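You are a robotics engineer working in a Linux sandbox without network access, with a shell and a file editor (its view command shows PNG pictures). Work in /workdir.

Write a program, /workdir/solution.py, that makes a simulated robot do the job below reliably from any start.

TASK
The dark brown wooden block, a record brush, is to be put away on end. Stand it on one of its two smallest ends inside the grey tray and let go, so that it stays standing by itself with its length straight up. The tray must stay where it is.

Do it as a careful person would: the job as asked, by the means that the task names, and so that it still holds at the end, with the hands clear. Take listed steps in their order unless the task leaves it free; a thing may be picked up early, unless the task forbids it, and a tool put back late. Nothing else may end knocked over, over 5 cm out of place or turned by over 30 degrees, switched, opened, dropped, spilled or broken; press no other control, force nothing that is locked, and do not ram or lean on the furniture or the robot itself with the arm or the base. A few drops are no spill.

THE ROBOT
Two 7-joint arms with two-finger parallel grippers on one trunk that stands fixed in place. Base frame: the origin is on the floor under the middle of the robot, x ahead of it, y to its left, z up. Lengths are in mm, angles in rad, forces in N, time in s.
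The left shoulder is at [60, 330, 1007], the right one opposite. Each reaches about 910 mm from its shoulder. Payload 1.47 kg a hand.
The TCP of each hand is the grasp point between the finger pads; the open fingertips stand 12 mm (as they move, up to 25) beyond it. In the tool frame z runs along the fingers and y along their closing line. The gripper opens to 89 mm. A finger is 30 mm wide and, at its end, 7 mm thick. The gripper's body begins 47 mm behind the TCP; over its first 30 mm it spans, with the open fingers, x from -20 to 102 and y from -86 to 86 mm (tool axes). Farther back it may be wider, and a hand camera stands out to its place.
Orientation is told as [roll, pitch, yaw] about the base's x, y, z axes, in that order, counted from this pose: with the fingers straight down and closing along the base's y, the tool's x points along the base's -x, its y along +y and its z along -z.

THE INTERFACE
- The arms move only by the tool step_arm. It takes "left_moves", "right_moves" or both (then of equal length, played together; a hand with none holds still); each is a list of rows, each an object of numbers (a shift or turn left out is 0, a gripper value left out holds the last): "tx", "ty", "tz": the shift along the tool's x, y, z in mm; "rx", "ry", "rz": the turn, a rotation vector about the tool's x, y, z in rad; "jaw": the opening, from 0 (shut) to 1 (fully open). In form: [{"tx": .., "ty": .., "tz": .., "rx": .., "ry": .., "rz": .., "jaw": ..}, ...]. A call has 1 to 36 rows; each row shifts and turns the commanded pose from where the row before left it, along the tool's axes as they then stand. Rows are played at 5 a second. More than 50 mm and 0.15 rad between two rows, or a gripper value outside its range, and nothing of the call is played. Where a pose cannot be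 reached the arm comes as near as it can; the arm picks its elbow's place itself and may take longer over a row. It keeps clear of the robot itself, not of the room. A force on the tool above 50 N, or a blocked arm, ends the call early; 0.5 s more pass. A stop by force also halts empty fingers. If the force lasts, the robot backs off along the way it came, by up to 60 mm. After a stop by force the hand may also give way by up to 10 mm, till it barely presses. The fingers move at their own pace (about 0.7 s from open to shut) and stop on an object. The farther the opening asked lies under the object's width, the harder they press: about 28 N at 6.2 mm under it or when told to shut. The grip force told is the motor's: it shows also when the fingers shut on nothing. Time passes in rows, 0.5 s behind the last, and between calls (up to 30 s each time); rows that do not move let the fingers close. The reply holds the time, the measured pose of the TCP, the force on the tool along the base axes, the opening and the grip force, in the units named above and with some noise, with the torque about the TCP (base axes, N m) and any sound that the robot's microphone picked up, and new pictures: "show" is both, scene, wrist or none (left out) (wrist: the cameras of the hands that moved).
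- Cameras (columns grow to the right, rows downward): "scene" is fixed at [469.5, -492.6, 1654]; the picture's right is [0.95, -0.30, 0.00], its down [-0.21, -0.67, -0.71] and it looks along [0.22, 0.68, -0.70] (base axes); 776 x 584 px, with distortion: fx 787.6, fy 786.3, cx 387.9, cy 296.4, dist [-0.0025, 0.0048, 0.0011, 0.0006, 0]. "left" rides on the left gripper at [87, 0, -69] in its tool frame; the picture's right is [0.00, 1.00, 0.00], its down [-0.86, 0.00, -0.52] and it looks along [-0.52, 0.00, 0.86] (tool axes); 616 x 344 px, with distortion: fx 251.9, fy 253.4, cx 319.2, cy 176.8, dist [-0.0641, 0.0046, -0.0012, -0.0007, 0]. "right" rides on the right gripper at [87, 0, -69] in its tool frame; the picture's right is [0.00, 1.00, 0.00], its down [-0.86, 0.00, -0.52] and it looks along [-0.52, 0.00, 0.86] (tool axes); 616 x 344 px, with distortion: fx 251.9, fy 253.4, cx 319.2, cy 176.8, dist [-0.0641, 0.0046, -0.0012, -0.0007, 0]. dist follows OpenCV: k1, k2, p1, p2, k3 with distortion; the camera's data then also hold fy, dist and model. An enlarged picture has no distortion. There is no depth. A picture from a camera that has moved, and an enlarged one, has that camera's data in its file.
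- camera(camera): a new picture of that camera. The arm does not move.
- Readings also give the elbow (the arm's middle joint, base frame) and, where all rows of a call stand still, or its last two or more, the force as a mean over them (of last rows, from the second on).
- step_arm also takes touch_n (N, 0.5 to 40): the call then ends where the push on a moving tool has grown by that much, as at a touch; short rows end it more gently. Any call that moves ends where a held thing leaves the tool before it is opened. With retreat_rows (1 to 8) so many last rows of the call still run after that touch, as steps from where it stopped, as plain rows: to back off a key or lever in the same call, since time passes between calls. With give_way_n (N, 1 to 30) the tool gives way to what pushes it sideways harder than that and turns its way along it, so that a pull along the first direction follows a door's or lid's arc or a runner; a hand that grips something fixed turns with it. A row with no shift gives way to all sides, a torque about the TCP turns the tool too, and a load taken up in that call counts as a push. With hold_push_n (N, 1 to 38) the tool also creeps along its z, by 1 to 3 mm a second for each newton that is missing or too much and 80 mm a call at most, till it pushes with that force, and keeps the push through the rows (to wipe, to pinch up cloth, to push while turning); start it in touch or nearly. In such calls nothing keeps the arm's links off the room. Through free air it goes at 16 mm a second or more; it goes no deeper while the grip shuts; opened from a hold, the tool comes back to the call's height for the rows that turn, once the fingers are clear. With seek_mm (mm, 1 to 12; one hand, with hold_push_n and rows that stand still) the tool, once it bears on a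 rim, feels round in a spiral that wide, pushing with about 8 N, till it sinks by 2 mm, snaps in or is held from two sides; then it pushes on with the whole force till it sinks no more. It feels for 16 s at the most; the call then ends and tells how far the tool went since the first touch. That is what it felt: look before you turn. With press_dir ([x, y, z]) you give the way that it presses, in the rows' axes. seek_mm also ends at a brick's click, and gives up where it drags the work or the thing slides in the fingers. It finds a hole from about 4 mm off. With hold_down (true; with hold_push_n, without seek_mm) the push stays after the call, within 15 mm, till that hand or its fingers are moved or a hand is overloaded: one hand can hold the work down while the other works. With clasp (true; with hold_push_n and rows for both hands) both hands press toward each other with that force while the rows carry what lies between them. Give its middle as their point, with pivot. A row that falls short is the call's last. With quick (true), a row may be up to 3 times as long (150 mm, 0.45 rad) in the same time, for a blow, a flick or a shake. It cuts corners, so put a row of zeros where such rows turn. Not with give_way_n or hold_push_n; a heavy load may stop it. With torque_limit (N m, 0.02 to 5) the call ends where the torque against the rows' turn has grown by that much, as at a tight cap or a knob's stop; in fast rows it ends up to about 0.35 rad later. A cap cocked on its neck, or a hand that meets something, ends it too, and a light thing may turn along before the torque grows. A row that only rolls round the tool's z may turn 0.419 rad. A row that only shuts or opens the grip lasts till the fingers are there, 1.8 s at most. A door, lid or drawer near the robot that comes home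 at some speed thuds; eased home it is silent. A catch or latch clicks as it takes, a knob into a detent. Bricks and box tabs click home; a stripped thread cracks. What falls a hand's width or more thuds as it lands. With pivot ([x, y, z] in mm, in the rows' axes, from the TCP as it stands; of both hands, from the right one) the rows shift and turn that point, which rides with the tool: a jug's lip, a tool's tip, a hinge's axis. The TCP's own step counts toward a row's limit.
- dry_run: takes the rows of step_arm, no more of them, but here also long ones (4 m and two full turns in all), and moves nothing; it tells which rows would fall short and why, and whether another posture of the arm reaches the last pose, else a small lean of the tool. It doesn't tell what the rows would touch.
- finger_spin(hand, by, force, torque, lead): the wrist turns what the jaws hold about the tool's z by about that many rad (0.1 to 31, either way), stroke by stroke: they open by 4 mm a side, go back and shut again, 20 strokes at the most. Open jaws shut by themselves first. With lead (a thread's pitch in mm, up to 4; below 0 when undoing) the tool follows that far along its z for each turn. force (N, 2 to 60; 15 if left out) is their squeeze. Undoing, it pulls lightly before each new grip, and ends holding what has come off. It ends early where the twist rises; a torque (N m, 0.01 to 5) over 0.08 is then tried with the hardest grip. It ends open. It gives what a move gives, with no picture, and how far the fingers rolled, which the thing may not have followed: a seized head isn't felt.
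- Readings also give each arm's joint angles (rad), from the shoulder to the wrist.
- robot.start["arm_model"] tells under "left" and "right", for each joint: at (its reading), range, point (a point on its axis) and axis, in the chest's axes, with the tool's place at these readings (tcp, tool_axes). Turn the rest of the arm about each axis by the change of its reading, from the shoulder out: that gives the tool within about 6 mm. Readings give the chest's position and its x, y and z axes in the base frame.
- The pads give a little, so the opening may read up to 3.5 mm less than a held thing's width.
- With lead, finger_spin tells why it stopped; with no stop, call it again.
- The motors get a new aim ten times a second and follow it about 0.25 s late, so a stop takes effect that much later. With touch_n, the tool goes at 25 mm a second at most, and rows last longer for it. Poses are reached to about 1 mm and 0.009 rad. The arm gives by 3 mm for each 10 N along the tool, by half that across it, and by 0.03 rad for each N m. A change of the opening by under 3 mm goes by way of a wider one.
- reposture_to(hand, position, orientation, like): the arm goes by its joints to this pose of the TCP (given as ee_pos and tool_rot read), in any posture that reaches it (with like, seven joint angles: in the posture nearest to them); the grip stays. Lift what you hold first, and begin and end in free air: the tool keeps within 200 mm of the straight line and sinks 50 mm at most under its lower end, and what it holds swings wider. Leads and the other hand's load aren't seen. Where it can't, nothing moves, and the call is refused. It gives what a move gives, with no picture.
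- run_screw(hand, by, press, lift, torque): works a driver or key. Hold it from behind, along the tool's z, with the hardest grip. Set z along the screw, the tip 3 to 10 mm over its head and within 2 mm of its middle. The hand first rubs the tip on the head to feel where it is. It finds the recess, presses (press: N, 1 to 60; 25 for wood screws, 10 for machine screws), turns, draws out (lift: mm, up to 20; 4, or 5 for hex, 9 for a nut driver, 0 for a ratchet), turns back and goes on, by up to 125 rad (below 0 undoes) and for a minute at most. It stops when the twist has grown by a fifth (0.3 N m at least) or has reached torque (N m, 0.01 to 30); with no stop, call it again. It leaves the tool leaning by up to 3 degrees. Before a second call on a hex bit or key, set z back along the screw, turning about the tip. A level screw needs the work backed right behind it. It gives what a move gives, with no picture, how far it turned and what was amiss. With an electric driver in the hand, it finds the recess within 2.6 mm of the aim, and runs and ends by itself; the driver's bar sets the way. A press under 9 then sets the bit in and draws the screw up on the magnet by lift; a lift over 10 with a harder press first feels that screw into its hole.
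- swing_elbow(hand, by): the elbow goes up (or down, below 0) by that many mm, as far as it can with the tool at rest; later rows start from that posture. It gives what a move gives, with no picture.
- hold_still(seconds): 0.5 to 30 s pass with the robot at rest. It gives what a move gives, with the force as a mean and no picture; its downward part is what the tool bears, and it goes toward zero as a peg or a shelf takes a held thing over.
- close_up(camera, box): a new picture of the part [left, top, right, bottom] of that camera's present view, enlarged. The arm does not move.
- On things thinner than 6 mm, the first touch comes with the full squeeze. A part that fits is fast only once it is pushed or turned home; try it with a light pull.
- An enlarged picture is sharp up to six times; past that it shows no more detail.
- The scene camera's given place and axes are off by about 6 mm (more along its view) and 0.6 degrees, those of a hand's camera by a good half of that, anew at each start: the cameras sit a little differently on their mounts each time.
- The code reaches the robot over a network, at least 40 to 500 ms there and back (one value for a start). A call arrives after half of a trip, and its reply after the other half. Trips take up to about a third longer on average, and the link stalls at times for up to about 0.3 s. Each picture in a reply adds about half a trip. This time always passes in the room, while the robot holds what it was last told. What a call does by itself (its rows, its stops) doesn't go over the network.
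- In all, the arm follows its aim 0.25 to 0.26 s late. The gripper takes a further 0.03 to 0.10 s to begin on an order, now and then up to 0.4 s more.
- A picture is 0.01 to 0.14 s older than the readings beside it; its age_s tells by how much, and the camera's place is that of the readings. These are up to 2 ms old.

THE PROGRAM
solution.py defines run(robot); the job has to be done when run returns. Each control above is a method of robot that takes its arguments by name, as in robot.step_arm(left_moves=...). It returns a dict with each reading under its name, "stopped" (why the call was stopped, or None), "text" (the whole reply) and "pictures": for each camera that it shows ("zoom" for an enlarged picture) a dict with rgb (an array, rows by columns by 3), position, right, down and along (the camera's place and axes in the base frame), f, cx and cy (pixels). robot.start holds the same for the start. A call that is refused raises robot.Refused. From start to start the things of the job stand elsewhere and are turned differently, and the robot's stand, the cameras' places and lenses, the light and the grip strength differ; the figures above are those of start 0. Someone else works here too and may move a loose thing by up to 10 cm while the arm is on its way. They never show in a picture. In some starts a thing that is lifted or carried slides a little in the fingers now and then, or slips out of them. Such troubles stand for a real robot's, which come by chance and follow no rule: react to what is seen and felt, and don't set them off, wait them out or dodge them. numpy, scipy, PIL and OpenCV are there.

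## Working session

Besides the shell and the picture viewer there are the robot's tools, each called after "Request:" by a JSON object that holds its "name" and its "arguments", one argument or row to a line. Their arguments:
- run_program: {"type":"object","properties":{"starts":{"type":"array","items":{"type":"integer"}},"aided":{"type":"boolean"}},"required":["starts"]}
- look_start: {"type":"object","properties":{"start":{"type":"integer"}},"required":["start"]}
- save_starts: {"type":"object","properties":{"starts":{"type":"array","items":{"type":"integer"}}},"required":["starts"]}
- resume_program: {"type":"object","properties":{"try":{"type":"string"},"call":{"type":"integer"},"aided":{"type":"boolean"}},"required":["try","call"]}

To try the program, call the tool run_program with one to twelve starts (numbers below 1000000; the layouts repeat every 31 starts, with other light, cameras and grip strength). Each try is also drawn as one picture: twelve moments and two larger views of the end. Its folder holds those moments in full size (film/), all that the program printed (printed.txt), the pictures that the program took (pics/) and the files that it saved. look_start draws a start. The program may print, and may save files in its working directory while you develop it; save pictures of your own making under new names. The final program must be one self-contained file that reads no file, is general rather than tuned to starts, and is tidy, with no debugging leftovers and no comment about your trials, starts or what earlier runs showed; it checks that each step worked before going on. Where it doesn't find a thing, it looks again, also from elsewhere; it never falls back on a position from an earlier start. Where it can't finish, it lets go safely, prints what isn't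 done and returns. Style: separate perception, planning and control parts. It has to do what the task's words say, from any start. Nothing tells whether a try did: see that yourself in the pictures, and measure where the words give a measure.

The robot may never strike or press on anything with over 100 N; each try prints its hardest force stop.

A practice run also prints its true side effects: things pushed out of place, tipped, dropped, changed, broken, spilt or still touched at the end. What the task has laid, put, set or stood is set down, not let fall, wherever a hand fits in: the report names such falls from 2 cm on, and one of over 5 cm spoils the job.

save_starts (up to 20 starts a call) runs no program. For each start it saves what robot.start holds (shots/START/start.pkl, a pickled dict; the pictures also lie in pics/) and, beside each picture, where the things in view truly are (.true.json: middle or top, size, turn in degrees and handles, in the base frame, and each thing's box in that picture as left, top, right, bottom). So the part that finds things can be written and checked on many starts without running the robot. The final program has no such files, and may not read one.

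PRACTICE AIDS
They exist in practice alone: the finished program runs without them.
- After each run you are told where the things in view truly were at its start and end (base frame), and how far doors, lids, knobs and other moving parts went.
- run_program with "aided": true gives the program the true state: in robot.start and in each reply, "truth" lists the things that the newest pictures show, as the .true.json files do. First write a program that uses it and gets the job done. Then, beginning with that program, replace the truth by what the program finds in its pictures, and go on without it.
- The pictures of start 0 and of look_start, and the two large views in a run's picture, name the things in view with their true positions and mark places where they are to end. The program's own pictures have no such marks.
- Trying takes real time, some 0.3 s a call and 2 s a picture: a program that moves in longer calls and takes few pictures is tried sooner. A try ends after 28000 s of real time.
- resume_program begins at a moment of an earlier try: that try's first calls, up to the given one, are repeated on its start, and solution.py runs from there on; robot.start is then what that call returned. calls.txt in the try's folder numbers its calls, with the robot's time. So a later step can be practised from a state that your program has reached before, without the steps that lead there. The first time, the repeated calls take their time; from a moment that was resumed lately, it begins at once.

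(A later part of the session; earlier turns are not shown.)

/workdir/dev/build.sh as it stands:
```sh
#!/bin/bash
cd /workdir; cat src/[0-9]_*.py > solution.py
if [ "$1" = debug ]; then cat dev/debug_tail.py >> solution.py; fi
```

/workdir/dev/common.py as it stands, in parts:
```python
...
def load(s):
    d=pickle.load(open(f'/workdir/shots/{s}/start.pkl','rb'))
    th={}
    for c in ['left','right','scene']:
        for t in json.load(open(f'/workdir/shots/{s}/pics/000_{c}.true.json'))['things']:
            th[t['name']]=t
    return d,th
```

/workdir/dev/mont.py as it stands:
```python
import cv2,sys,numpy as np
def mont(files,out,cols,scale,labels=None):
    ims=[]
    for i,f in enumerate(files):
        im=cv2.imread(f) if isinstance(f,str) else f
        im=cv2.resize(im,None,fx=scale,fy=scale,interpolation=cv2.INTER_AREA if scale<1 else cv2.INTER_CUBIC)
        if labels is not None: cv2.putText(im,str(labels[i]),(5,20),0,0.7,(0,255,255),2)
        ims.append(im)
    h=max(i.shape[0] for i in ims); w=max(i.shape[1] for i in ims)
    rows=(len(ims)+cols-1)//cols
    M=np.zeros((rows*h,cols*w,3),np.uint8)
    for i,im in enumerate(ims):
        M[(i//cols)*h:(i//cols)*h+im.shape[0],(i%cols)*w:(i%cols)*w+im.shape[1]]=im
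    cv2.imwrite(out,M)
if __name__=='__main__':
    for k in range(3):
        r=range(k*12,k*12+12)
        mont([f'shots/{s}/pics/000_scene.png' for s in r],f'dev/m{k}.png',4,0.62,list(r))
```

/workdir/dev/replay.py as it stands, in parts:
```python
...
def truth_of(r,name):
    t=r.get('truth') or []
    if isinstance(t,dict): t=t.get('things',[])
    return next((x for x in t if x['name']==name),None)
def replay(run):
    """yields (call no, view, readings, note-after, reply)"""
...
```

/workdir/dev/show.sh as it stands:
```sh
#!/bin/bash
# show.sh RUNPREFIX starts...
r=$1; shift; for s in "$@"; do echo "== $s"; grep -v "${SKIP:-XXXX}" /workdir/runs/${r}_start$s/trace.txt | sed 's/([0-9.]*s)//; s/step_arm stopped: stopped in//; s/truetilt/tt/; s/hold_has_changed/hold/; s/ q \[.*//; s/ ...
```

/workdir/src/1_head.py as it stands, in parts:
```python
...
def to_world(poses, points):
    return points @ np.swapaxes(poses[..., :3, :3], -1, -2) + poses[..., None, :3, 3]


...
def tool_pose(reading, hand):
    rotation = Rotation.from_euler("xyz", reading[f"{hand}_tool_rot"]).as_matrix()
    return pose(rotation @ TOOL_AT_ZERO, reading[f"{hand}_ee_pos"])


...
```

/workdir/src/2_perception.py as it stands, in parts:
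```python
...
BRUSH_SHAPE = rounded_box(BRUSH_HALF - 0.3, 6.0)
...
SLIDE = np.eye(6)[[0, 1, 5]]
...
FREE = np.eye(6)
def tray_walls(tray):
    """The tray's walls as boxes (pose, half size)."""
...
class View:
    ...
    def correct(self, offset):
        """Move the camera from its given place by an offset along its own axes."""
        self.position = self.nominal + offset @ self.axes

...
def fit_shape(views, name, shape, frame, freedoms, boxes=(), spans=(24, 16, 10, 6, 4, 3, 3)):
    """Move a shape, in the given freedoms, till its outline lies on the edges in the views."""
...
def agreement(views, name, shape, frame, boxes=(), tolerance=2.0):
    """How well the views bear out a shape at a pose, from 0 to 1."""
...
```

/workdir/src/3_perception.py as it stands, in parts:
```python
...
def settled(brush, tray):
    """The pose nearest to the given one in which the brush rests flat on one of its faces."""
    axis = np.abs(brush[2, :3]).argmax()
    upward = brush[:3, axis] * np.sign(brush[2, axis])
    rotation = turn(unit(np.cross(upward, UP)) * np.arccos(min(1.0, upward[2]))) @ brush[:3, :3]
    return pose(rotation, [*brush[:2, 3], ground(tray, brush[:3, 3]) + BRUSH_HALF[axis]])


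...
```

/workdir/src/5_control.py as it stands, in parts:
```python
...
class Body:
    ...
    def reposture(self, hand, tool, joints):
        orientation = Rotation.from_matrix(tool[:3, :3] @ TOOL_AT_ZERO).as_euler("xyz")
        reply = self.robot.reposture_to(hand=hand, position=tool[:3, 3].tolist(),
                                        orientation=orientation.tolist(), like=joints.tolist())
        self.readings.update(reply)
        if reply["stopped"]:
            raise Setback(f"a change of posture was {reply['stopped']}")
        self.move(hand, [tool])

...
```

```bash
cd /workdir && dev/show.sh 013 0 6 1 13
```

```text
== 0
cwd /workdir/runs/013_start0 start 0
MODE ('drop', 18)
#0 survey : [881.9 -12.8 857.3] yaw 151 el 0.0 | err [-4.1 -1.8 -8.7] yaw 1.0 tt 0 tray [-1. -1.3 -8.7]
#0 grasp : left d 22.0 h 29.7 sl 32.0 area 752 skew 0 open 89 slack 33 gap 45.9
#7 find_brush : [892.5 -13.1 857.3] yaw 151 el 0.0 | err [ 6.5 -2.1 -8.7] yaw 0.7 tt 0 tray [ 7.7 13.8 -8.7]
#7 grasp : left d 14.0 h 29.7 sl 32.0 area 709 skew 0 open 89 slack 31 gap 50.1
#9 find_brush : [886.8 -11.2 864. ] yaw 150 el 0.0 | err [ 0.8 -0.2 -2. ] yaw 0.4 tt 0 tray [ 7.7 13.8 -2. ]
#9 grasp : left d 14.0 h 29.7 sl 32.0 area 709 skew 0 open 89 slack 38 gap 45.0
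#13 straddle : True z 877.5
#15 choose_carry : upright True goal [647.2 163.4 942.4] head 25 slack 182 z [ 912.8 1023.8]
SABOTAGE dropped at [658.8 169. 986.3]
#23 find_brush : [596.4 151.5 883.5] yaw -165 el 19.2 | err [ 0.4 1.5 -2.5] yaw 0.5 tt 162 tray [-0.4 0.2 -2. ]
#23 grasp : left d 30.0 h 36.9 sl 38.0 area 490 skew 12 open 89 slack 274 gap 12.9
#29 find_brush : [598.7 149.7 886.3] yaw 14 el -15.4 | err [ 2.7 -0.3 0.3] yaw -0.6 tt 162 tray [-0.4 0.2 -2. ]
#29 grasp : left d 22.0 h 36.9 sl 38.0 area 490 skew 12 open 89 slack 303 gap 12.0
#31 find_brush : [589.9 149.1 868. ] yaw 14 el 0.0 | err [ -6.1 -0.9 -18. ] yaw -0.8 tt 162 tray [ 3.1 2.3 -2. ]
#31 grasp : left d 14.0 h 32.1 sl 70.0 area 694 skew 0 open 52 slack 41 gap 7.5
#37 find_brush : [594.3 149.5 885.6] yaw -166 el 18.1 | err [-1.7 -0.5 -0.4] yaw -0.9 tt 162 tray [ 3.1 2.3 -2. ]
#37 grasp : left d 14.0 h 36.9 sl 38.0 area 480 skew 0 open 89 slack 281 gap 16.3
#42 find_brush : [599.3 150.2 885.7] yaw -166 el 15.8 | err [ 3.3 0.2 -0.3] yaw -0.6 tt 162 tray [ 3.1 2.3 -2. ]
#42 grasp : left d 30.0 h 36.9 sl 38.0 area 490 skew 6 open 89 slack 283 gap 15.0
#44 find_brush : [588.8 149.5 868. ] yaw -167 el -0.0 | err [ -7.2 -0.5 -18. ] yaw -1.8 tt 162 tray [ 3.8 1.9 -2. ]
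#44 grasp : left d 6.0 h 28.9 sl 88.0 area 558 skew 0 open 52 slack 105 gap 11.1
#50 find_brush : [594.1 149.5 885.4] yaw -166 el 18.4 | err [-1.9 -0.5 -0.6] yaw -1.2 tt 162 tray [ 3.8 1.9 -2. ]
#50 grasp : left d 14.0 h 36.9 sl 38.0 area 480 skew 0 open 89 slack 283 gap 15.6
#55 find_brush : [599.1 150.1 886.1] yaw 15 el -15.6 | err [3.1 0.1 0.1] yaw -0.3 tt 162 tray [ 3.8 1.9 -2. ]
#55 grasp : left d 14.0 h 36.9 sl 38.0 area 480 skew 0 open 89 slack 281 gap 18.7
#57 find_brush : [591.8 148.6 868. ] yaw 16 el 0.0 | err [ -4.2 -1.4 -18. ] yaw 1.2 tt 162 tray [ 4.7 1. -2. ]
#57 grasp : left d 6.0 h 28.9 sl 88.0 area 558 skew 0 open 52 slack 103 gap 9.9
#63 find_brush : [594.1 149.6 885.4] yaw 14 el -18.4 | err [-1.9 -0.4 -0.6] yaw -1.2 tt 162 tray [ 4.7 1. -2. ]
#63 grasp : left d 14.0 h 36.9 sl 38.0 area 480 skew 0 open 89 slack 282 gap 15.8
#68 find_brush : [599. 150.2 886.1] yaw 15 el -15.6 | err [3. 0.2 0.1] yaw -0.3 tt 162 tray [ 4.7 1. -2. ]
#68 grasp : left d 14.0 h 36.9 sl 38.0 area 480 skew 0 open 89 slack 282 gap 18.2
#70 find_brush : [591.6 148.3 868. ] yaw 16 el 0.0 | err [ -4.4 -1.7 -18. ] yaw 1.3 tt 162 tray [ 4.7 1. -2. ]
#70 grasp : left d 6.0 h 28.9 sl 88.0 area 558 skew 0 open 52 slack 103 gap 10.0
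#76 find_brush : [593.7 149.4 885.6] yaw 14 el -18.4 | err [-2.3 -0.6 -0.4] yaw -1.2 tt 162 tray [ 4.7 1. -2. ]
== 6
cwd /workdir/runs/013_start6 start 6
MODE ('lean', 14)
#0 survey : [897.4 -84.3 865.8] yaw 125 el 0.0 | err [-0.6 -0.3 -0.2] yaw 1.8 tt 0 tray [-1. -1.9 -0.2]
#0 grasp : right d 6.0 h 29.7 sl 32.0 area 607 skew 42 open 89 slack 14 gap 63.6
#7 find_brush : [898.2 -82. 865.8] yaw 123 el 0.0 | err [ 0.2 2. -0.2] yaw -0.0 tt 0 tray [-1.2 -1.7 -0.2]
#7 grasp : right d -2.0 h 29.7 sl 32.0 area 471 skew 48 open 89 slack 22 gap 63.0
#9 find_brush : [897.7 -83.2 865.1] yaw 123 el 0.0 | err [-0.3 0.8 -0.9] yaw 0.3 tt 0 tray [-1.2 -1.7 -0.9]
#9 grasp : right d -2.0 h 29.7 sl 32.0 area 471 skew 48 open 89 slack 23 gap 63.5
#13 straddle : True z 878.7
#15 choose_carry : upright True goal [679.7 107.1 959.5] head 66 slack 49 z [ 913.9 1040.9]
#19 hold : False [rough -2.0 axis -0.9] w 34.0 d -4.7 h 31.9 sl 32.0 [931.7 -70.5 897.3] yaw -9 el 0.0 | err [ 2.7 -0.5 -2.7] yaw 0.4 tt 0 tray [-1.2 -1.7 -0.9]
 #20 row 12 (right hand): the held thing left the tool; the comm [-1.1, -0.4, -0.2] [0.1, -0.2, 0.8]
#24 find_brush : [797.7 86.5 881.8] yaw 130 el 21.8 | err [ 0.7 1.5 -1.2] yaw 0.4 tt 21 tray [-0.9 1.4 -0.9]
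#24 grasp : left d 22.0 h 30.9 sl 38.0 area 723 skew 6 open 89 slack 61 gap 13.7
#31 find_brush : [797.8 84.8 882.7] yaw 130 el 21.2 | err [ 0.8 -0.2 -0.3] yaw -0.3 tt 21 tray [ 1.1 1. -0.9]
#31 grasp : left d 30.0 h 30.9 sl 38.0 area 723 skew 0 open 89 slack 52 gap 11.3
#33 find_brush : [789.4 91.9 865.1] yaw 132 el 0.0 | err [ -7.6 6.9 -17.9] yaw 1.9 tt 21 tray [-0.9 0.7 -0.9]
#33 grasp : left d 50.0 h 43.9 sl 45.0 area 257 skew 6 open 89 slack 96 gap 14.6
#35 find_brush : [796.4 83.3 865.1] yaw 133 el 0.0 | err [ -0.6 -1.7 -17.9] yaw 2.6 tt 21 tray [-0.9 0.7 -0.9]
#35 grasp : left d 50.0 h 31.9 sl 45.0 area 709 skew 6 open 89 slack 88 gap 13.3
#37 find_brush : [798.6 85.5 865.1] yaw 127 el 0.0 | err [ 1.6 0.5 -17.9] yaw -2.9 tt 21 tray [-0.9 0.7 -0.9]
#37 grasp : left d 50.0 h 31.9 sl 45.0 area 709 skew 12 open 89 slack 84 gap 15.2
#41 find_brush : [798.1 84.2 865.1] yaw 128 el 0.0 | err [ 1.1 0.2 -17.9] yaw -2.3 tt 21 tray [-0.9 0.7 -0.9]
#41 straddle : False z 925.3
#41 grasp : left d 30.0 h 43.9 sl 45.0 area 257 skew 18 open 89 slack 105 gap 16.6
#43 find_brush : [791.8 86.2 865.1] yaw 133 el 0.0 | err [ -5.2 2.2 -17.9] yaw 3.4 tt 21 tray [-0.9 0.7 -0.9]
#43 grasp : left d 50.0 h 37.9 sl 45.0 area 471 skew 0 open 89 slack 89 gap 10.8
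#45 find_brush : [799.3 84.8 865.1] yaw 127 el 0.0 | err [ 2.3 0.8 -17.9] yaw -3.3 tt 21 tray [-0.9 0.7 -0.9]
#45 grasp : left d 30.0 h 43.9 sl 45.0 area 257 skew 12 open 89 slack 99 gap 11.6
#47 find_brush : [792.5 85.6 865.1] yaw 133 el 0.0 | err [ -4.5 1.6 -17.9] yaw 3.0 tt 21 tray [-0.9 0.7 -0.9]
#47 grasp : left d 50.0 h 37.9 sl 45.0 area 471 skew 0 open 89 slack 88 gap 11.0
#49 find_brush : [798.9 84.5 865.1] yaw 127 el 0.0 | err [ 1.9 0.5 -17.9] yaw -3.1 tt 21 tray [-0.9 0.7 -0.9]
#49 grasp : left d 30.0 h 43.9 sl 45.0 area 257 skew 12 open 89 slack 100 gap 11.6
#51 find_brush : [792.4 85.8 865.1] yaw 133 el 0.0 | err [ -4.6 1.8 -17.9] yaw 3.0 tt 21 tray [-0.9 0.7 -0.9]
#51 grasp : left d 50.0 h 37.9 sl 45.0 area 471 skew 0 open 89 slack 88 gap 11.0
#53 find_brush : [798.8 84.7 865.1] yaw 127 el 0.0 | err [ 1.8 0.7 -17.9] yaw -2.6 tt 21 tray [-0.9 0.7 -0.9]
#53 grasp : left d 30.0 h 43.9 sl 45.0 area 257 skew 12 open 89 slack 101 gap 11.7
#55 find_brush : [792.9 85.7 865.1] yaw 133 el 0.0 | err [ -4.1 1.7 -17.9] yaw 3.0 tt 21 tray [-0.9 0.7 -0.9]
== 1
cwd /workdir/runs/013_start1 start 1
MODE ('drop', 14)
#0 survey : [829.7 41.2 861.4] yaw 54 el 0.0 | err [ 0.7 -0.8 -4.6] yaw 0.8 tt 0 tray [ 2.7 -0. -4.6]
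#0 grasp : right d 30.0 h 36.9 sl 38.0 area 490 skew 6 open 89 slack 41 gap 2.4
#7 find_brush : [829.9 42.1 866.9] yaw 54 el 0.0 | err [0.9 0.1 0.9] yaw 0.7 tt 0 tray [-0.4 1.2 0.9]
#7 grasp : right d 14.0 h 37.9 sl 45.0 area 471 skew 0 open 46 slack 36 gap 6.7
#9 find_brush : [829.6 41.4 867.1] yaw 54 el 0.0 | err [ 0.6 -0.6 1.1] yaw 0.5 tt 0 tray [-0.1 -0.2 1.1]
#9 grasp : right d 14.0 h 37.9 sl 45.0 area 471 skew 0 open 46 slack 37 gap 5.4
#13 straddle : True z 889.2
#15 choose_carry : upright True goal [736.2 115.7 945.7] head 13 slack 50 z [ 974.2 1027.1]
SABOTAGE dropped at [769.7 108.3 992.8]
#22 find_brush : [771.9 133.8 871.1] yaw 171 el 0.0 | err [-2.1 -0.2 0.1] yaw 0.0 tt 90 tray [-2. 1.3 1.1]
#22 grasp : left d 22.0 h 37.9 sl 45.0 area 471 skew 0 open 60 slack 167 gap 12.0
#30 find_brush : [775.1 133. 871.1] yaw 171 el 0.0 | err [ 1.1 -1. 0.1] yaw 0.5 tt 90 tray [-2. 1.3 1.1]
#30 grasp : left d 30.0 h 31.9 sl 45.0 area 709 skew 0 open 89 slack 156 gap 10.4
#32 find_brush : [774. 133.4 868.2] yaw 171 el 0.0 | err [ 0. -0.6 -2.8] yaw 0.3 tt 90 tray [ 0.4 0.1 -1.8]
#32 grasp : left d 22.0 h 37.9 sl 45.0 area 471 skew 0 open 60 slack 165 gap 12.0
#38 straddle : True z 890.1
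#40 choose_carry : upright True goal [745.8 138.7 934.8] head -57 slack 117 z [ 971.4 1016.2]
#44 hold : False [rough -1.5 axis 1.0] w 32.3 d 21.3 h 34.5 sl 45.0 [775. 133.6 952.7] yaw -9 el -0.2 | err [-0. -0.4 0.7] yaw 0.1 tt 90 tray [ 0.4 0.1 -1.8]
#49 hold : False [rough -3.5 axis 1.1] w 32.3 d 21.5 h 34.4 sl 45.0 [755. 124.4 984.9] yaw 120 el -88.4 | err [-1. 0.4 -0.1] yaw 1.3 tt 90 tray [ 1.1 -1.2 -1.8]
#53 hold : False [rough -3.2 axis -0.3] w 32.3 d 20.7 h 35.2 sl 45.0 [756.1 122.9 905.8] yaw 120 el -88.7 | err [ 0.1 -0.1 -0.2] yaw -0.4 tt 90 tray [-0.4 1.2 0.4]
#53 lower : True [756.1 122.9 905.8] yaw 120 el -88.7 | err [ 0.1 -0.1 -0.2] yaw -0.4 tt 90
#58 find_brush : [755.1 125.3 906.4] yaw 126 el -90.0 | err [0.1 1.3 0.4] yaw -85.2 tt 90 tray [-0.4 1.2 0.4]
== 13
cwd /workdir/runs/013_start13 start 13
MODE ('lean', -12)
#0 survey : [ 683.3 -298.2 861.6] yaw 167 el 0.0 | err [-0.7 -2.2 -4.4] yaw -0.3 tt 0 tray [ 1.5 -2.9 -4.4]
#0 grasp : left d 14.0 h 29.7 sl 32.0 area 709 skew 12 open 89 slack 31 gap 112.0
#4 find_brush : [ 686.2 -299.5 861.6] yaw 167 el 0.0 | err [ 2.2 -3.5 -4.4] yaw -0.0 tt 0 tray [ 4.4 3.8 -4.4]
#4 grasp : left d 14.0 h 29.7 sl 32.0 area 709 skew 12 open 89 slack 28 gap 119.5
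#6 find_brush : [ 683.6 -296.1 866.8] yaw 167 el 0.0 | err [-0.4 -0.1 0.8] yaw -0.1 tt 0 tray [4.4 3.8 0.8]
#6 grasp : left d 14.0 h 29.7 sl 32.0 area 709 skew 12 open 89 slack 33 gap 116.1
#10 straddle : True z 880.2
#12 choose_carry : upright True goal [662. 1.2 945.1] head 12 slack 109 z [ 915.6 1026.5]
#16 hold : False [rough 1.2 axis -0.5] w 33.9 d 16.4 h 30.3 sl 32.0 [ 682.2 -302.6 900.9] yaw -25 el -0.1 | err [-0.8 0.4 -0.1] yaw -0.2 tt 0 tray [4.4 3.8 0.8]
#21 hold : False [rough 0.8 axis 0.3] w 33.9 d 16.4 h 29.7 sl 32.0 [674.7 3.3 988.9] yaw -168 el -88.3 | err [-0.3 0.3 0.9] yaw -13.5 tt 88 tray [-1.4 0.4 0.8]
SABOTAGE lean -12
#26 hold : False [rough -2.2 axis 0.2] w 33.9 d 16.2 h 30.1 sl 32.0 [674.3 3.5 906.8] yaw -167 el -76.6 | err [ 0.3 0.5 -0.2] yaw -2.0 tt 77 tray [-1.1 -0.2 0.8]
#26 lower : True [674.3 3.5 906.8] yaw -167 el -76.6 | err [ 0.3 0.5 -0.2] yaw -2.0 tt 77
#30 find_brush : [675.6 3.6 904.6] yaw -169 el -74.9 | err [ 0.6 0.6 -1.4] yaw -0.6 tt 76 tray [-1.1 -0.2 0.8]
#32 find_brush : [675.6 3.6 904.6] yaw -169 el -74.9 | err [ 0.6 0.6 -1.4] yaw -0.6 tt 76 tray [-1.1 -0.2 0.8]
#32 grasp : left d 22.0 h 30.9 sl 38.0 area 723 skew 0 open 89 slack 84 gap 43.3
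#34 find_brush : [674.9 3.1 906.5] yaw 11 el -90.0 | err [-0.1 0.1 0.5] yaw -1.1 tt 76 tray [-1.8 0.2 0.5]
#34 grasp : left d 22.0 h 29.7 sl 32.0 area 752 skew 0 open 89 slack 117 gap 41.2
#36 find_brush : [669.4 2. 906.9] yaw -169 el -90.0 | err [-5.6 -1. 0.9] yaw -1.4 tt 76 tray [-1.7 -0. 0.9]
#36 grasp : left d 22.0 h 30.9 sl 38.0 area 723 skew 0 open 89 slack 137 gap 40.3
#40 straddle : True z 936.0
#42 choose_carry : upright True goal [654.7 -2.6 937.3] head 12 slack 131 z [947. 947.7]
#46 hold : True [rough 12.7 axis 16.2] w 34.0 d 29.7 h 43.7 sl 54.2 [675.3 1.7 918.3] yaw -170 el -73.7 | err [-0.7 -0.3 1.3] yaw -0.4 tt 76 tray [-1.8 0.2 0.9]
#47 choose_carry : upright True goal [641.1 -0.5 929.9] head 2 slack 198 z [948.6 940.3]
#51 hold : False [rough -1.8 axis -0.9] w 34.0 d 29.9 h 43.7 sl 54.2 [667.9 1.9 917.4] yaw -168 el -88.3 | err [-1.1 -0.1 1.4] yaw 49.0 tt 91 tray [-1.5 0.3 0.9]
#54 hold : False [rough -1.8 axis -0.5] w 34.0 d 29.6 h 43.5 sl 54.2 [668.7 0.2 906.8] yaw -167 el -88.4 | err [-1.3 0.2 0.8] yaw 46.6 tt 91 tray [-1.4 0.6 0.9]
#54 lower : True [668.7 0.2 906.8] yaw -167 el -88.4 | err [-1.3 0.2 0.8] yaw 46.6 tt 91
#58 find_brush : [667.8 0.3 906.9] yaw 10 el -90.0 | err [-2.2 0.3 0.9] yaw 10.0 tt 90 tray [-1.4 0.6 0.9]
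```

View /workdir/runs/013_start6/film.png

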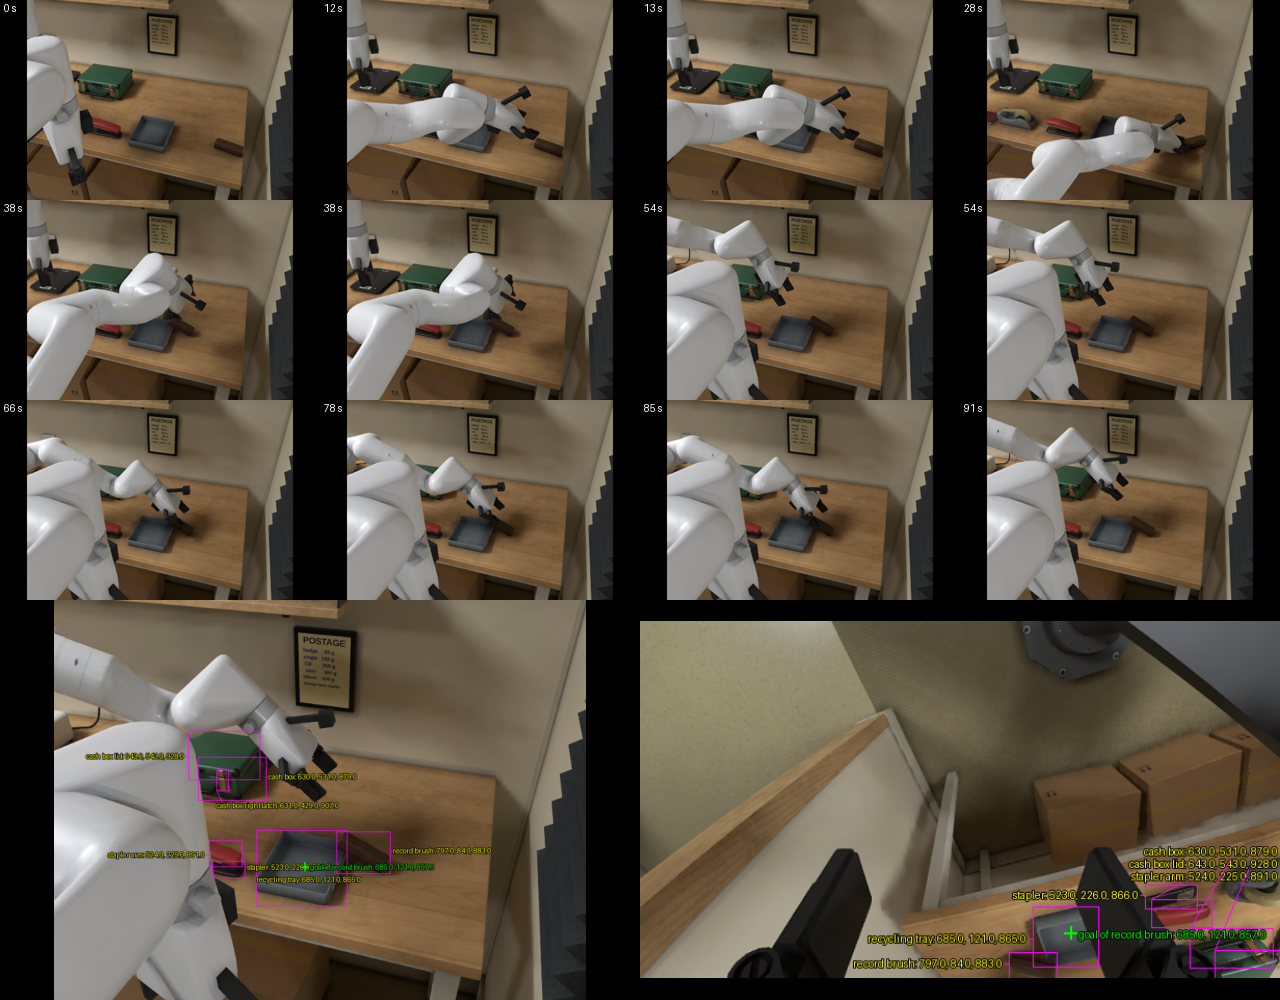

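```bash
cd /workdir && cat dev/replay.py; cat dev/common.py; python3 - <<'EOF'
import pickle
L=pickle.load(open('/workdir/runs/013_start6/log.pkl','rb'))
n=0
for l in L:
    if l[0]!='note':
        if n in (19,20,21,24):
            r=l[2]; print(n,l[0],r.get('right_finger_force'),r.get('right_grip_width'),r.get('text','')[:300]); 
            t=r.get('truth')
            if t: print([x for x in (t if isinstance(t,list) else t['things']) if 'brush' in x['name']])
        n+=1
EOF
```

```text
import sys,pickle,glob;sys.path.insert(0,'/workdir')
from solution import *
from mont import mont
np.set_printoptions(precision=1,suppress=True,linewidth=200)
def truth_of(r,name):
    t=r.get('truth') or []
    if isinstance(t,dict): t=t.get('things',[])
    return next((x for x in t if x['name']==name),None)
def replay(run):
    """yields (call no, view, readings, note-after, reply)"""
    L=pickle.load(open(sorted(glob.glob(f'/workdir/runs/{run}*/log.pkl'),key=len)[0],'rb'))
    st=L[0][2];eyes=Eyes({h:ArmModel(st,h) for h in HANDS});R=dict(st);n=-1;out=[]
    for i,(name,k,r) in enumerate(L):
        if name=='note': continue
        n+=1
        if name!='dry_run': R.update(r)
        if r.get("pictures") and name!="close_up":
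            note=next(((l[1],l[2]) for l in L[i:] if l[0]=='note'),None)
            for v in eyes.views({(k["camera"] if c=="zoom" else c):p for c,p in r["pictures"].items()},R): v.wood=eyes.wood[v.camera];out.append((n,v,dict(R),note,r))
    return eyes,out,L
def draw(v,items,z=2):
    im=cv2.resize(v.rgb.astype('u1')[...,::-1],None,fx=z,fy=z,interpolation=cv2.INTER_CUBIC)
    for shape,T,col in items:
        if T is None: continue
        p,_=outline(v,shape,T,120);w=to_world(T,p)
        for q in v.project(w)[v.frames(w)]: cv2.circle(im,tuple(((q+.5)*z-.5).round().astype(int).tolist()),1,col,-1)
    return im
def overlay(v,R,note,z=2):
    s=note[1];items=[(TRAY_SHAPE,s['tray'],(255,255,0))]
    if s['hold'] is not None and note[0]=='measure_hold': items.append((BRUSH_SHAPE,tool_pose(R,s['hand'])@s['hold'],(0,255,0)))
    else: items.append((BRUSH_SHAPE,s['brush'],(0,255,255)))
    if v.camera in HANDS:
        for m,h in hand_boxes(R[v.camera+'_grip_width'])[:2]: items.append((CORNERS*h,tool_pose(R,v.camera)@pose(np.eye(3),m),(255,0,255)))
    return draw(v,items,z)
if __name__=='__main__':
    eyes,out,L=replay(sys.argv[1]);want=list(map(int,sys.argv[2:]))
    sel=[o for o in out if not want or o[0] in want];print(eyes.offsets)
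    z=1.5 if len(sel)<=6 else 1
    mont([np.clip(overlay(v,R,note,z)**1.0*1.3,0,255).astype('u1') for n,v,R,note,r in sel],'/workdir/dev/m5.png',2 if len(sel)<=6 else 3,1,[o[0] for o in sel])
import json,pickle,os,numpy as np
def load(s):
    d=pickle.load(open(f'/workdir/shots/{s}/start.pkl','rb'))
    th={}
    for c in ['left','right','scene']:
        for t in json.load(open(f'/workdir/shots/{s}/pics/000_{c}.true.json'))['things']:
            th[t['name']]=t
    return d,th
19 close_up None None 2.59 times; it has an f, cx and cy of its own
[{'name': 'record brush', 'centre': [929.0, -70.0, 900.0], 'size': [104.0, 34.0, 32.0], 'yaw': 171.0, 'tilt': 0, 'foot_top_z': [884.0, 916.0]}]
20 step_arm 19.2 0.0 clock: 34.1
left_ee_pos: [374.8, 276.3, 1128.8]
left_tool_rot: [0.006, -0.002, -0.239]
left_force: [-1.1, -0.4, -0.2]
left_moment: [0.02, -0.01, -0.03]
left_grip_width: 88.7
left_finger_force: 0.0
left_joint angles: [1.086, -0.668, -0.578, 2.035, -0.354, 1.684, -2.81]
left_elbow: [14.8, 473.3, 1263.
[{'name': 'record brush', 'centre': [797.0, 85.0, 883.0], 'size': [104.0, 34.0, 32.0], 'yaw': 130.0, 'tilt': 21, 'foot_top_z': [849.0, 918.0]}]
21 step_arm 0.1 88.9 clock: 38.1
left_ee_pos: [374.9, 276.2, 1128.8]
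left_tool_rot: [0.006, -0.002, -0.239]
left_force: [-0.2, -0.2, 0.2]
left_mean force: [-0.08, -0.06, 0.06]
left_moment: [-0.01, -0.02, -0.01]
left_grip_width: 88.7
left_finger_force: 0.1
left_joint angles: [1.086, -0.668, -0.578, 2.035, -0.354, 1.684, 
[{'name': 'record brush', 'centre': [797.0, 85.0, 883.0], 'size': [104.0, 34.0, 32.0], 'yaw': 130.0, 'tilt': 21, 'foot_top_z': [849.0, 918.0]}]
24 camera None None taken
[{'name': 'record brush', 'centre': [797.0, 85.0, 883.0], 'size': [104.0, 34.0, 32.0], 'yaw': 130.0, 'tilt': 21, 'foot_top_z': [849.0, 918.0]}]
```

```bash
cd /workdir && dev/build.sh && cat > dev/t17.py <<'EOF'
# flat against free fits, on the logged looks at a resting brush
import sys;sys.path.insert(0,'/workdir/dev')
from replay import *
def looks(run):
    eyes,out,L=replay(run)
    # group views by the find_brush note that follows them
    G=[];n=-1;cur=[];prev=None
    byn={}
    for o in out: byn.setdefault(o[0],[]).append(o)
    truth=None
    for name,k,r in L:
        if name!='note':
            n+=1
            t=truth_of(r,'record brush') if name!='dry_run' else None
            if t: truth=t
            if name=='camera': cur+=byn.get(n,[])
            elif name in('step_arm','reposture_to'): cur=[]
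        else:
            if k=='find_brush' and cur:
                V=[o[1] for o in cur]
                for v in V: v.correct(r['offsets'][v.camera])
                G.append(dict(n=n,views=V,tray=r['tray'],before=prev,after=r['brush'],truth=truth));cur=[]
            if r: prev=r['brush'] if r.get('hold') is None else tool_pose(lastR,r['hand'])@r['hold']
        if name in('step_arm','reposture_to','start'): lastR=r
    return G
def desc(B,t):
    el=np.degrees(np.arcsin(np.clip(abs(B[2,0]),0,1)));roll=np.degrees(np.arcsin(min(abs(B[2,1]),abs(B[2,2]))))
    low=to_world(B,BRUSH_SHAPE)[:,2].min()
    return "%s el %.0f roll %.0f low %.0f"%(B[:3,3]-t['centre'],el,roll,low-850)
if __name__=='__main__':
  for run in sys.argv[1:]:
    print('==',run);good=None
    for g in looks(run):
        V,T,t=g['views'],g['tray'],g['truth'];W=tray_walls(T)
        if len(V)>1 or good is None: good=g['after']
        s=fit_shape(V,'brush',BRUSH_SHAPE,settled(good,T),SLIDE,W);f=fit_shape(V,'brush',BRUSH_SHAPE,good,FREE,W)
        print(g['n'],''.join(v.camera[0] for v in V),'tt',t['tilt'],'| flat %.2f'%agreement(V,'brush',BRUSH_SHAPE,s,W),s[:3,3]-t['centre'],'| free %.2f'%agreement(V,'brush',BRUSH_SHAPE,f,W),desc(f,t))
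EOF
python3 dev/t17.py 013_start0 013_start6 013_start13 013_start1 012_start10 012_start26 012_start20
```

```text
== 013_start0
7 slr tt 0 | flat 0.39 [ 6.5 -2.1 -8.7] | free 0.89 [ 2.6 -0.1  1.2] el 0 roll 7 low 0
9 l tt 0 | flat 0.89 [ 0.8 -0.2 -2. ] | free 0.89 [ 1.   0.  -2.7] el 4 roll 2 low -6
23 slr tt 162 | flat 0.45 [  0.    6.1 -18. ] | free 0.69 [ 0.5  1.6 -2.7] el 19 roll 1 low 3
29 slr tt 162 | flat 0.46 [  8.   -4.7 -18. ] | free 0.83 [ 2.7 -0.3  0.3] el 15 roll 5 low 8
31 l tt 162 | flat 0.62 [ -5.7  -2.9 -18. ] | free 0.89 [ 0.9  0.1 -2. ] el 13 roll 7 low 7
37 slr tt 162 | flat 0.37 [  7.3  -3.3 -18. ] | free 0.62 [-1.7 -0.5 -0.4] el 18 roll 3 low 6
42 slr tt 162 | flat 0.44 [  8.9  -4.1 -18. ] | free 0.66 [ 3.3  0.2 -0.3] el 16 roll 2 low 8
44 l tt 162 | flat 0.61 [ -7.2  -0.5 -18. ] | free 0.90 [ 0.8  0.8 -1.7] el 13 roll 1 low 8
50 slr tt 162 | flat 0.38 [ 11.  -3. -18.] | free 0.81 [-1.9 -0.5 -0.6] el 18 roll 4 low 5
55 slr tt 162 | flat 0.40 [  8.8  -4.1 -18. ] | free 0.65 [3.1 0.1 0.1] el 16 roll 1 low 8
57 l tt 162 | flat 0.67 [ -4.2  -1.4 -18. ] | free 0.88 [ 0.9  0.5 -2.1] el 12 roll 4 low 9
63 slr tt 162 | flat 0.38 [ 10.5  -2.7 -18. ] | free 0.79 [-1.9 -0.4 -0.6] el 18 roll 3 low 5
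68 slr tt 162 | flat 0.44 [  9.2  -5.3 -18. ] | free 0.71 [3.  0.2 0.1] el 16 roll 1 low 8
70 l tt 162 | flat 0.68 [ -4.4  -1.7 -18. ] | free 0.88 [ 0.7  0.7 -2.5] el 11 roll 1 low 10
76 slr tt 162 | flat 0.40 [ 10.1  -2.8 -18. ] | free 0.79 [-2.3 -0.6 -0.4] el 18 roll 4 low 6
== 013_start6
7 slr tt 0 | flat 0.85 [ 0.2  2.  -0.2] | free 0.85 [ 1.8  2.  -3.1] el 1 roll 2 low -4
9 r tt 0 | flat 0.88 [-0.3  0.8 -0.9] | free 0.88 [-0.3  0.8 -1. ] el 1 roll 0 low -1
24 slr tt 21 | flat 0.59 [  7.7  10.1 -17.9] | free 0.79 [ 0.7  1.6 -1.3] el 22 roll 3 low -0
31 slr tt 21 | flat 0.44 [  6.7   1.6 -17.9] | free 0.93 [ 0.8 -0.2 -0.3] el 21 roll 1 low 1
33 l tt 21 | flat 0.55 [ -4.8   9.2 -17.9] | free 0.90 [-0.2 -0.3  0.1] el 20 roll 3 low 2
35 l tt 21 | flat 0.57 [ -0.6  -1.7 -17.9] | free 0.89 [ 0.1  0.1 -0.5] el 21 roll 1 low 2
37 l tt 21 | flat 0.65 [  1.6   0.5 -17.9] | free 0.86 [ 0.3 -0.5 -1.3] el 22 roll 1 low -0
41 l tt 21 | flat 0.65 [  1.1   0.2 -17.9] | free 0.85 [ 0.1 -0.4 -1.1] el 22 roll 1 low 0
43 l tt 21 | flat 0.58 [ -5.2   2.2 -17.9] | free 0.90 [-0.  -0.4 -1. ] el 22 roll 2 low 0
45 l tt 21 | flat 0.57 [  2.3   0.8 -17.9] | free 0.88 [ 0.3 -0.5 -0.7] el 22 roll 2 low 0
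47 l tt 21 | flat 0.57 [ -4.5   1.6 -17.9] | free 0.90 [ 0.  -0.2 -1.4] el 20 roll 0 low 1
49 l tt 21 | flat 0.58 [  1.9   0.5 -17.9] | free 0.88 [ 0.4 -0.7 -1.1] el 22 roll 1 low -0
51 l tt 21 | flat 0.57 [ -4.6   1.8 -17.9] | free 0.90 [-0.  -0.3 -1.3] el 20 roll 1 low 1
53 l tt 21 | flat 0.58 [  1.9   0.6 -17.9] | free 0.88 [ 0.1 -0.2 -1. ] el 21 roll 2 low 0
55 l tt 21 | flat 0.57 [ -4.1   1.7 -17.9] | free 0.89 [ 0.2 -0.  -1.5] el 21 roll 1 low 0
== 013_start13
4 sl tt 0 | flat 0.56 [ 2.2 -3.5 -4.4] | free 0.69 [  3.7  -5.7 -11.2] el 12 roll 2 low -21
6 l tt 0 | flat 0.88 [-0.4 -0.   0.8] | free 0.88 [-0.4  0.2  1.3] el 1 roll 1 low 0
30 sl tt 76 | flat 0.53 [5.1 1.5 0.8] | free 0.75 [ 0.6  0.6 -1.4] el 75 roll 0 low 2
32 sl tt 76 | flat 0.52 [5.  1.5 0.8] | free 0.76 [ 0.6  0.6 -1.4] el 75 roll 0 low 2
34 l tt 76 | flat 0.78 [-0.2  0.1  0.5] | free 0.90 [-0.1  0.4 -0.6] el 77 roll 0 low 3
36 l tt 76 | flat 0.82 [-6.6 -1.1  0.9] | free 0.90 [-0.1  0.4  0.1] el 76 roll 1 low 3
58 sl tt 90 | flat 0.75 [-2.9  0.3  0.9] | free 0.75 [ 0.4  0.4 -1.6] el 90 roll 0 low 3
== 013_start1
7 slr tt 0 | flat 0.76 [0.9 0.1 0.9] | free 0.78 [ 1.2  0.4 -0.3] el 0 roll 5 low -1
9 r tt 0 | flat 0.64 [ 0.6 -0.6  1.1] | free 0.68 [ 0.6 -0.   6.8] el 11 roll 0 low -1
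22 slr tt 90 | flat 0.81 [-2.1 -0.2  0.1] | free 0.80 [-1.9 -0.2 -0.1] el 0 roll 3 low 5
30 slr tt 90 | flat 0.81 [ 1.1 -1.   0.1] | free 0.85 [ 2.5 -1.3 -3.8] el 4 roll 2 low -2
32 l tt 90 | flat 0.86 [ 0.1 -0.7 -2.8] | free 0.87 [ 0.5 -0.  -0.6] el 3 roll 3 low 2
58 slr tt 90 | flat 0.80 [-0.3  1.2  0.4] | free 0.88 [ 1.1 -1.2 -2.2] el 87 roll 0 low 2
== 012_start10
7 slr tt 0 | flat 0.81 [1.2 2.6 0.5] | free 0.90 [0.5 2.4 3. ] el 3 roll 5 low 0
9 r tt 0 | flat 0.86 [ 1.3  1.1 -0.5] | free 0.86 [1.2 1.  0. ] el 1 roll 1 low -0
30 slr tt 0 | flat 0.78 [ 1.   1.3 -0.5] | free 0.81 [-0.6 -0.2  3.1] el 2 roll 1 low 2
32 r tt 0 | flat 0.90 [ 0.7  0.7 -0.5] | free 0.90 [ 0.6  0.8 -0.4] el 1 roll 1 low -1
48 slr tt 0 | flat 0.85 [ 1.6  1.5 -0.5] | free 0.95 [0.5 2.  3.9] el 1 roll 5 low 3
53 slr tt 0 | flat 0.86 [ 2.4  2.1 -0.5] | free 0.96 [1.  1.5 3.4] el 1 roll 4 low 2
55 r tt 0 | flat 0.90 [ 0.7  0.7 -0.4] | free 0.90 [ 0.6  0.6 -1.2] el 3 roll 0 low -3
77 slr tt 90 | flat 0.91 [ 1.1  0.8 -0.4] | free 0.86 [ 1.9  1.4 -2.2] el 88 roll 0 low 2
== 012_start26
7 slr tt 0 | flat 0.63 [1.6 0.3 0.5] | free 0.63 [ 3.5  1.3 -3.6] el 1 roll 3 low -5
9 r tt 0 | flat 0.88 [ 0.7 -0.   0.2] | free 0.88 [ 0.8 -0.1  1.1] el 2 roll 1 low -0
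36 slr tt 90 | flat 0.95 [-0.8 -0.6  0.2] | free 0.96 [-0.7 -0.4 -0.4] el 90 roll 0 low 4
== 012_start20
7 slr tt 0 | flat 0.95 [ 1.1  0.8 -0.9] | free 0.95 [ 1.3  0.8 -1.5] el 1 roll 4 low -3
9 l tt 0 | flat 0.90 [0.3 0.2 0.1] | free 0.90 [0.2 0.4 0.2] el 0 roll 2 low -0
21 slr tt 0 | flat 0.94 [0.3 0.6 0.1] | free 0.94 [ 1.4  0.8 -2.5] el 1 roll 0 low -3
23 l tt 0 | flat 0.88 [-0.2 -0.2  0.1] | free 0.87 [ 0.1  0.2 -2.5] el 3 roll 2 low -5
49 slr tt 90 | flat 0.92 [-0.5 -0.5  0.1] | free 0.92 [ 0.2 -1.1 -1.2] el 89 roll 0 low 3
```

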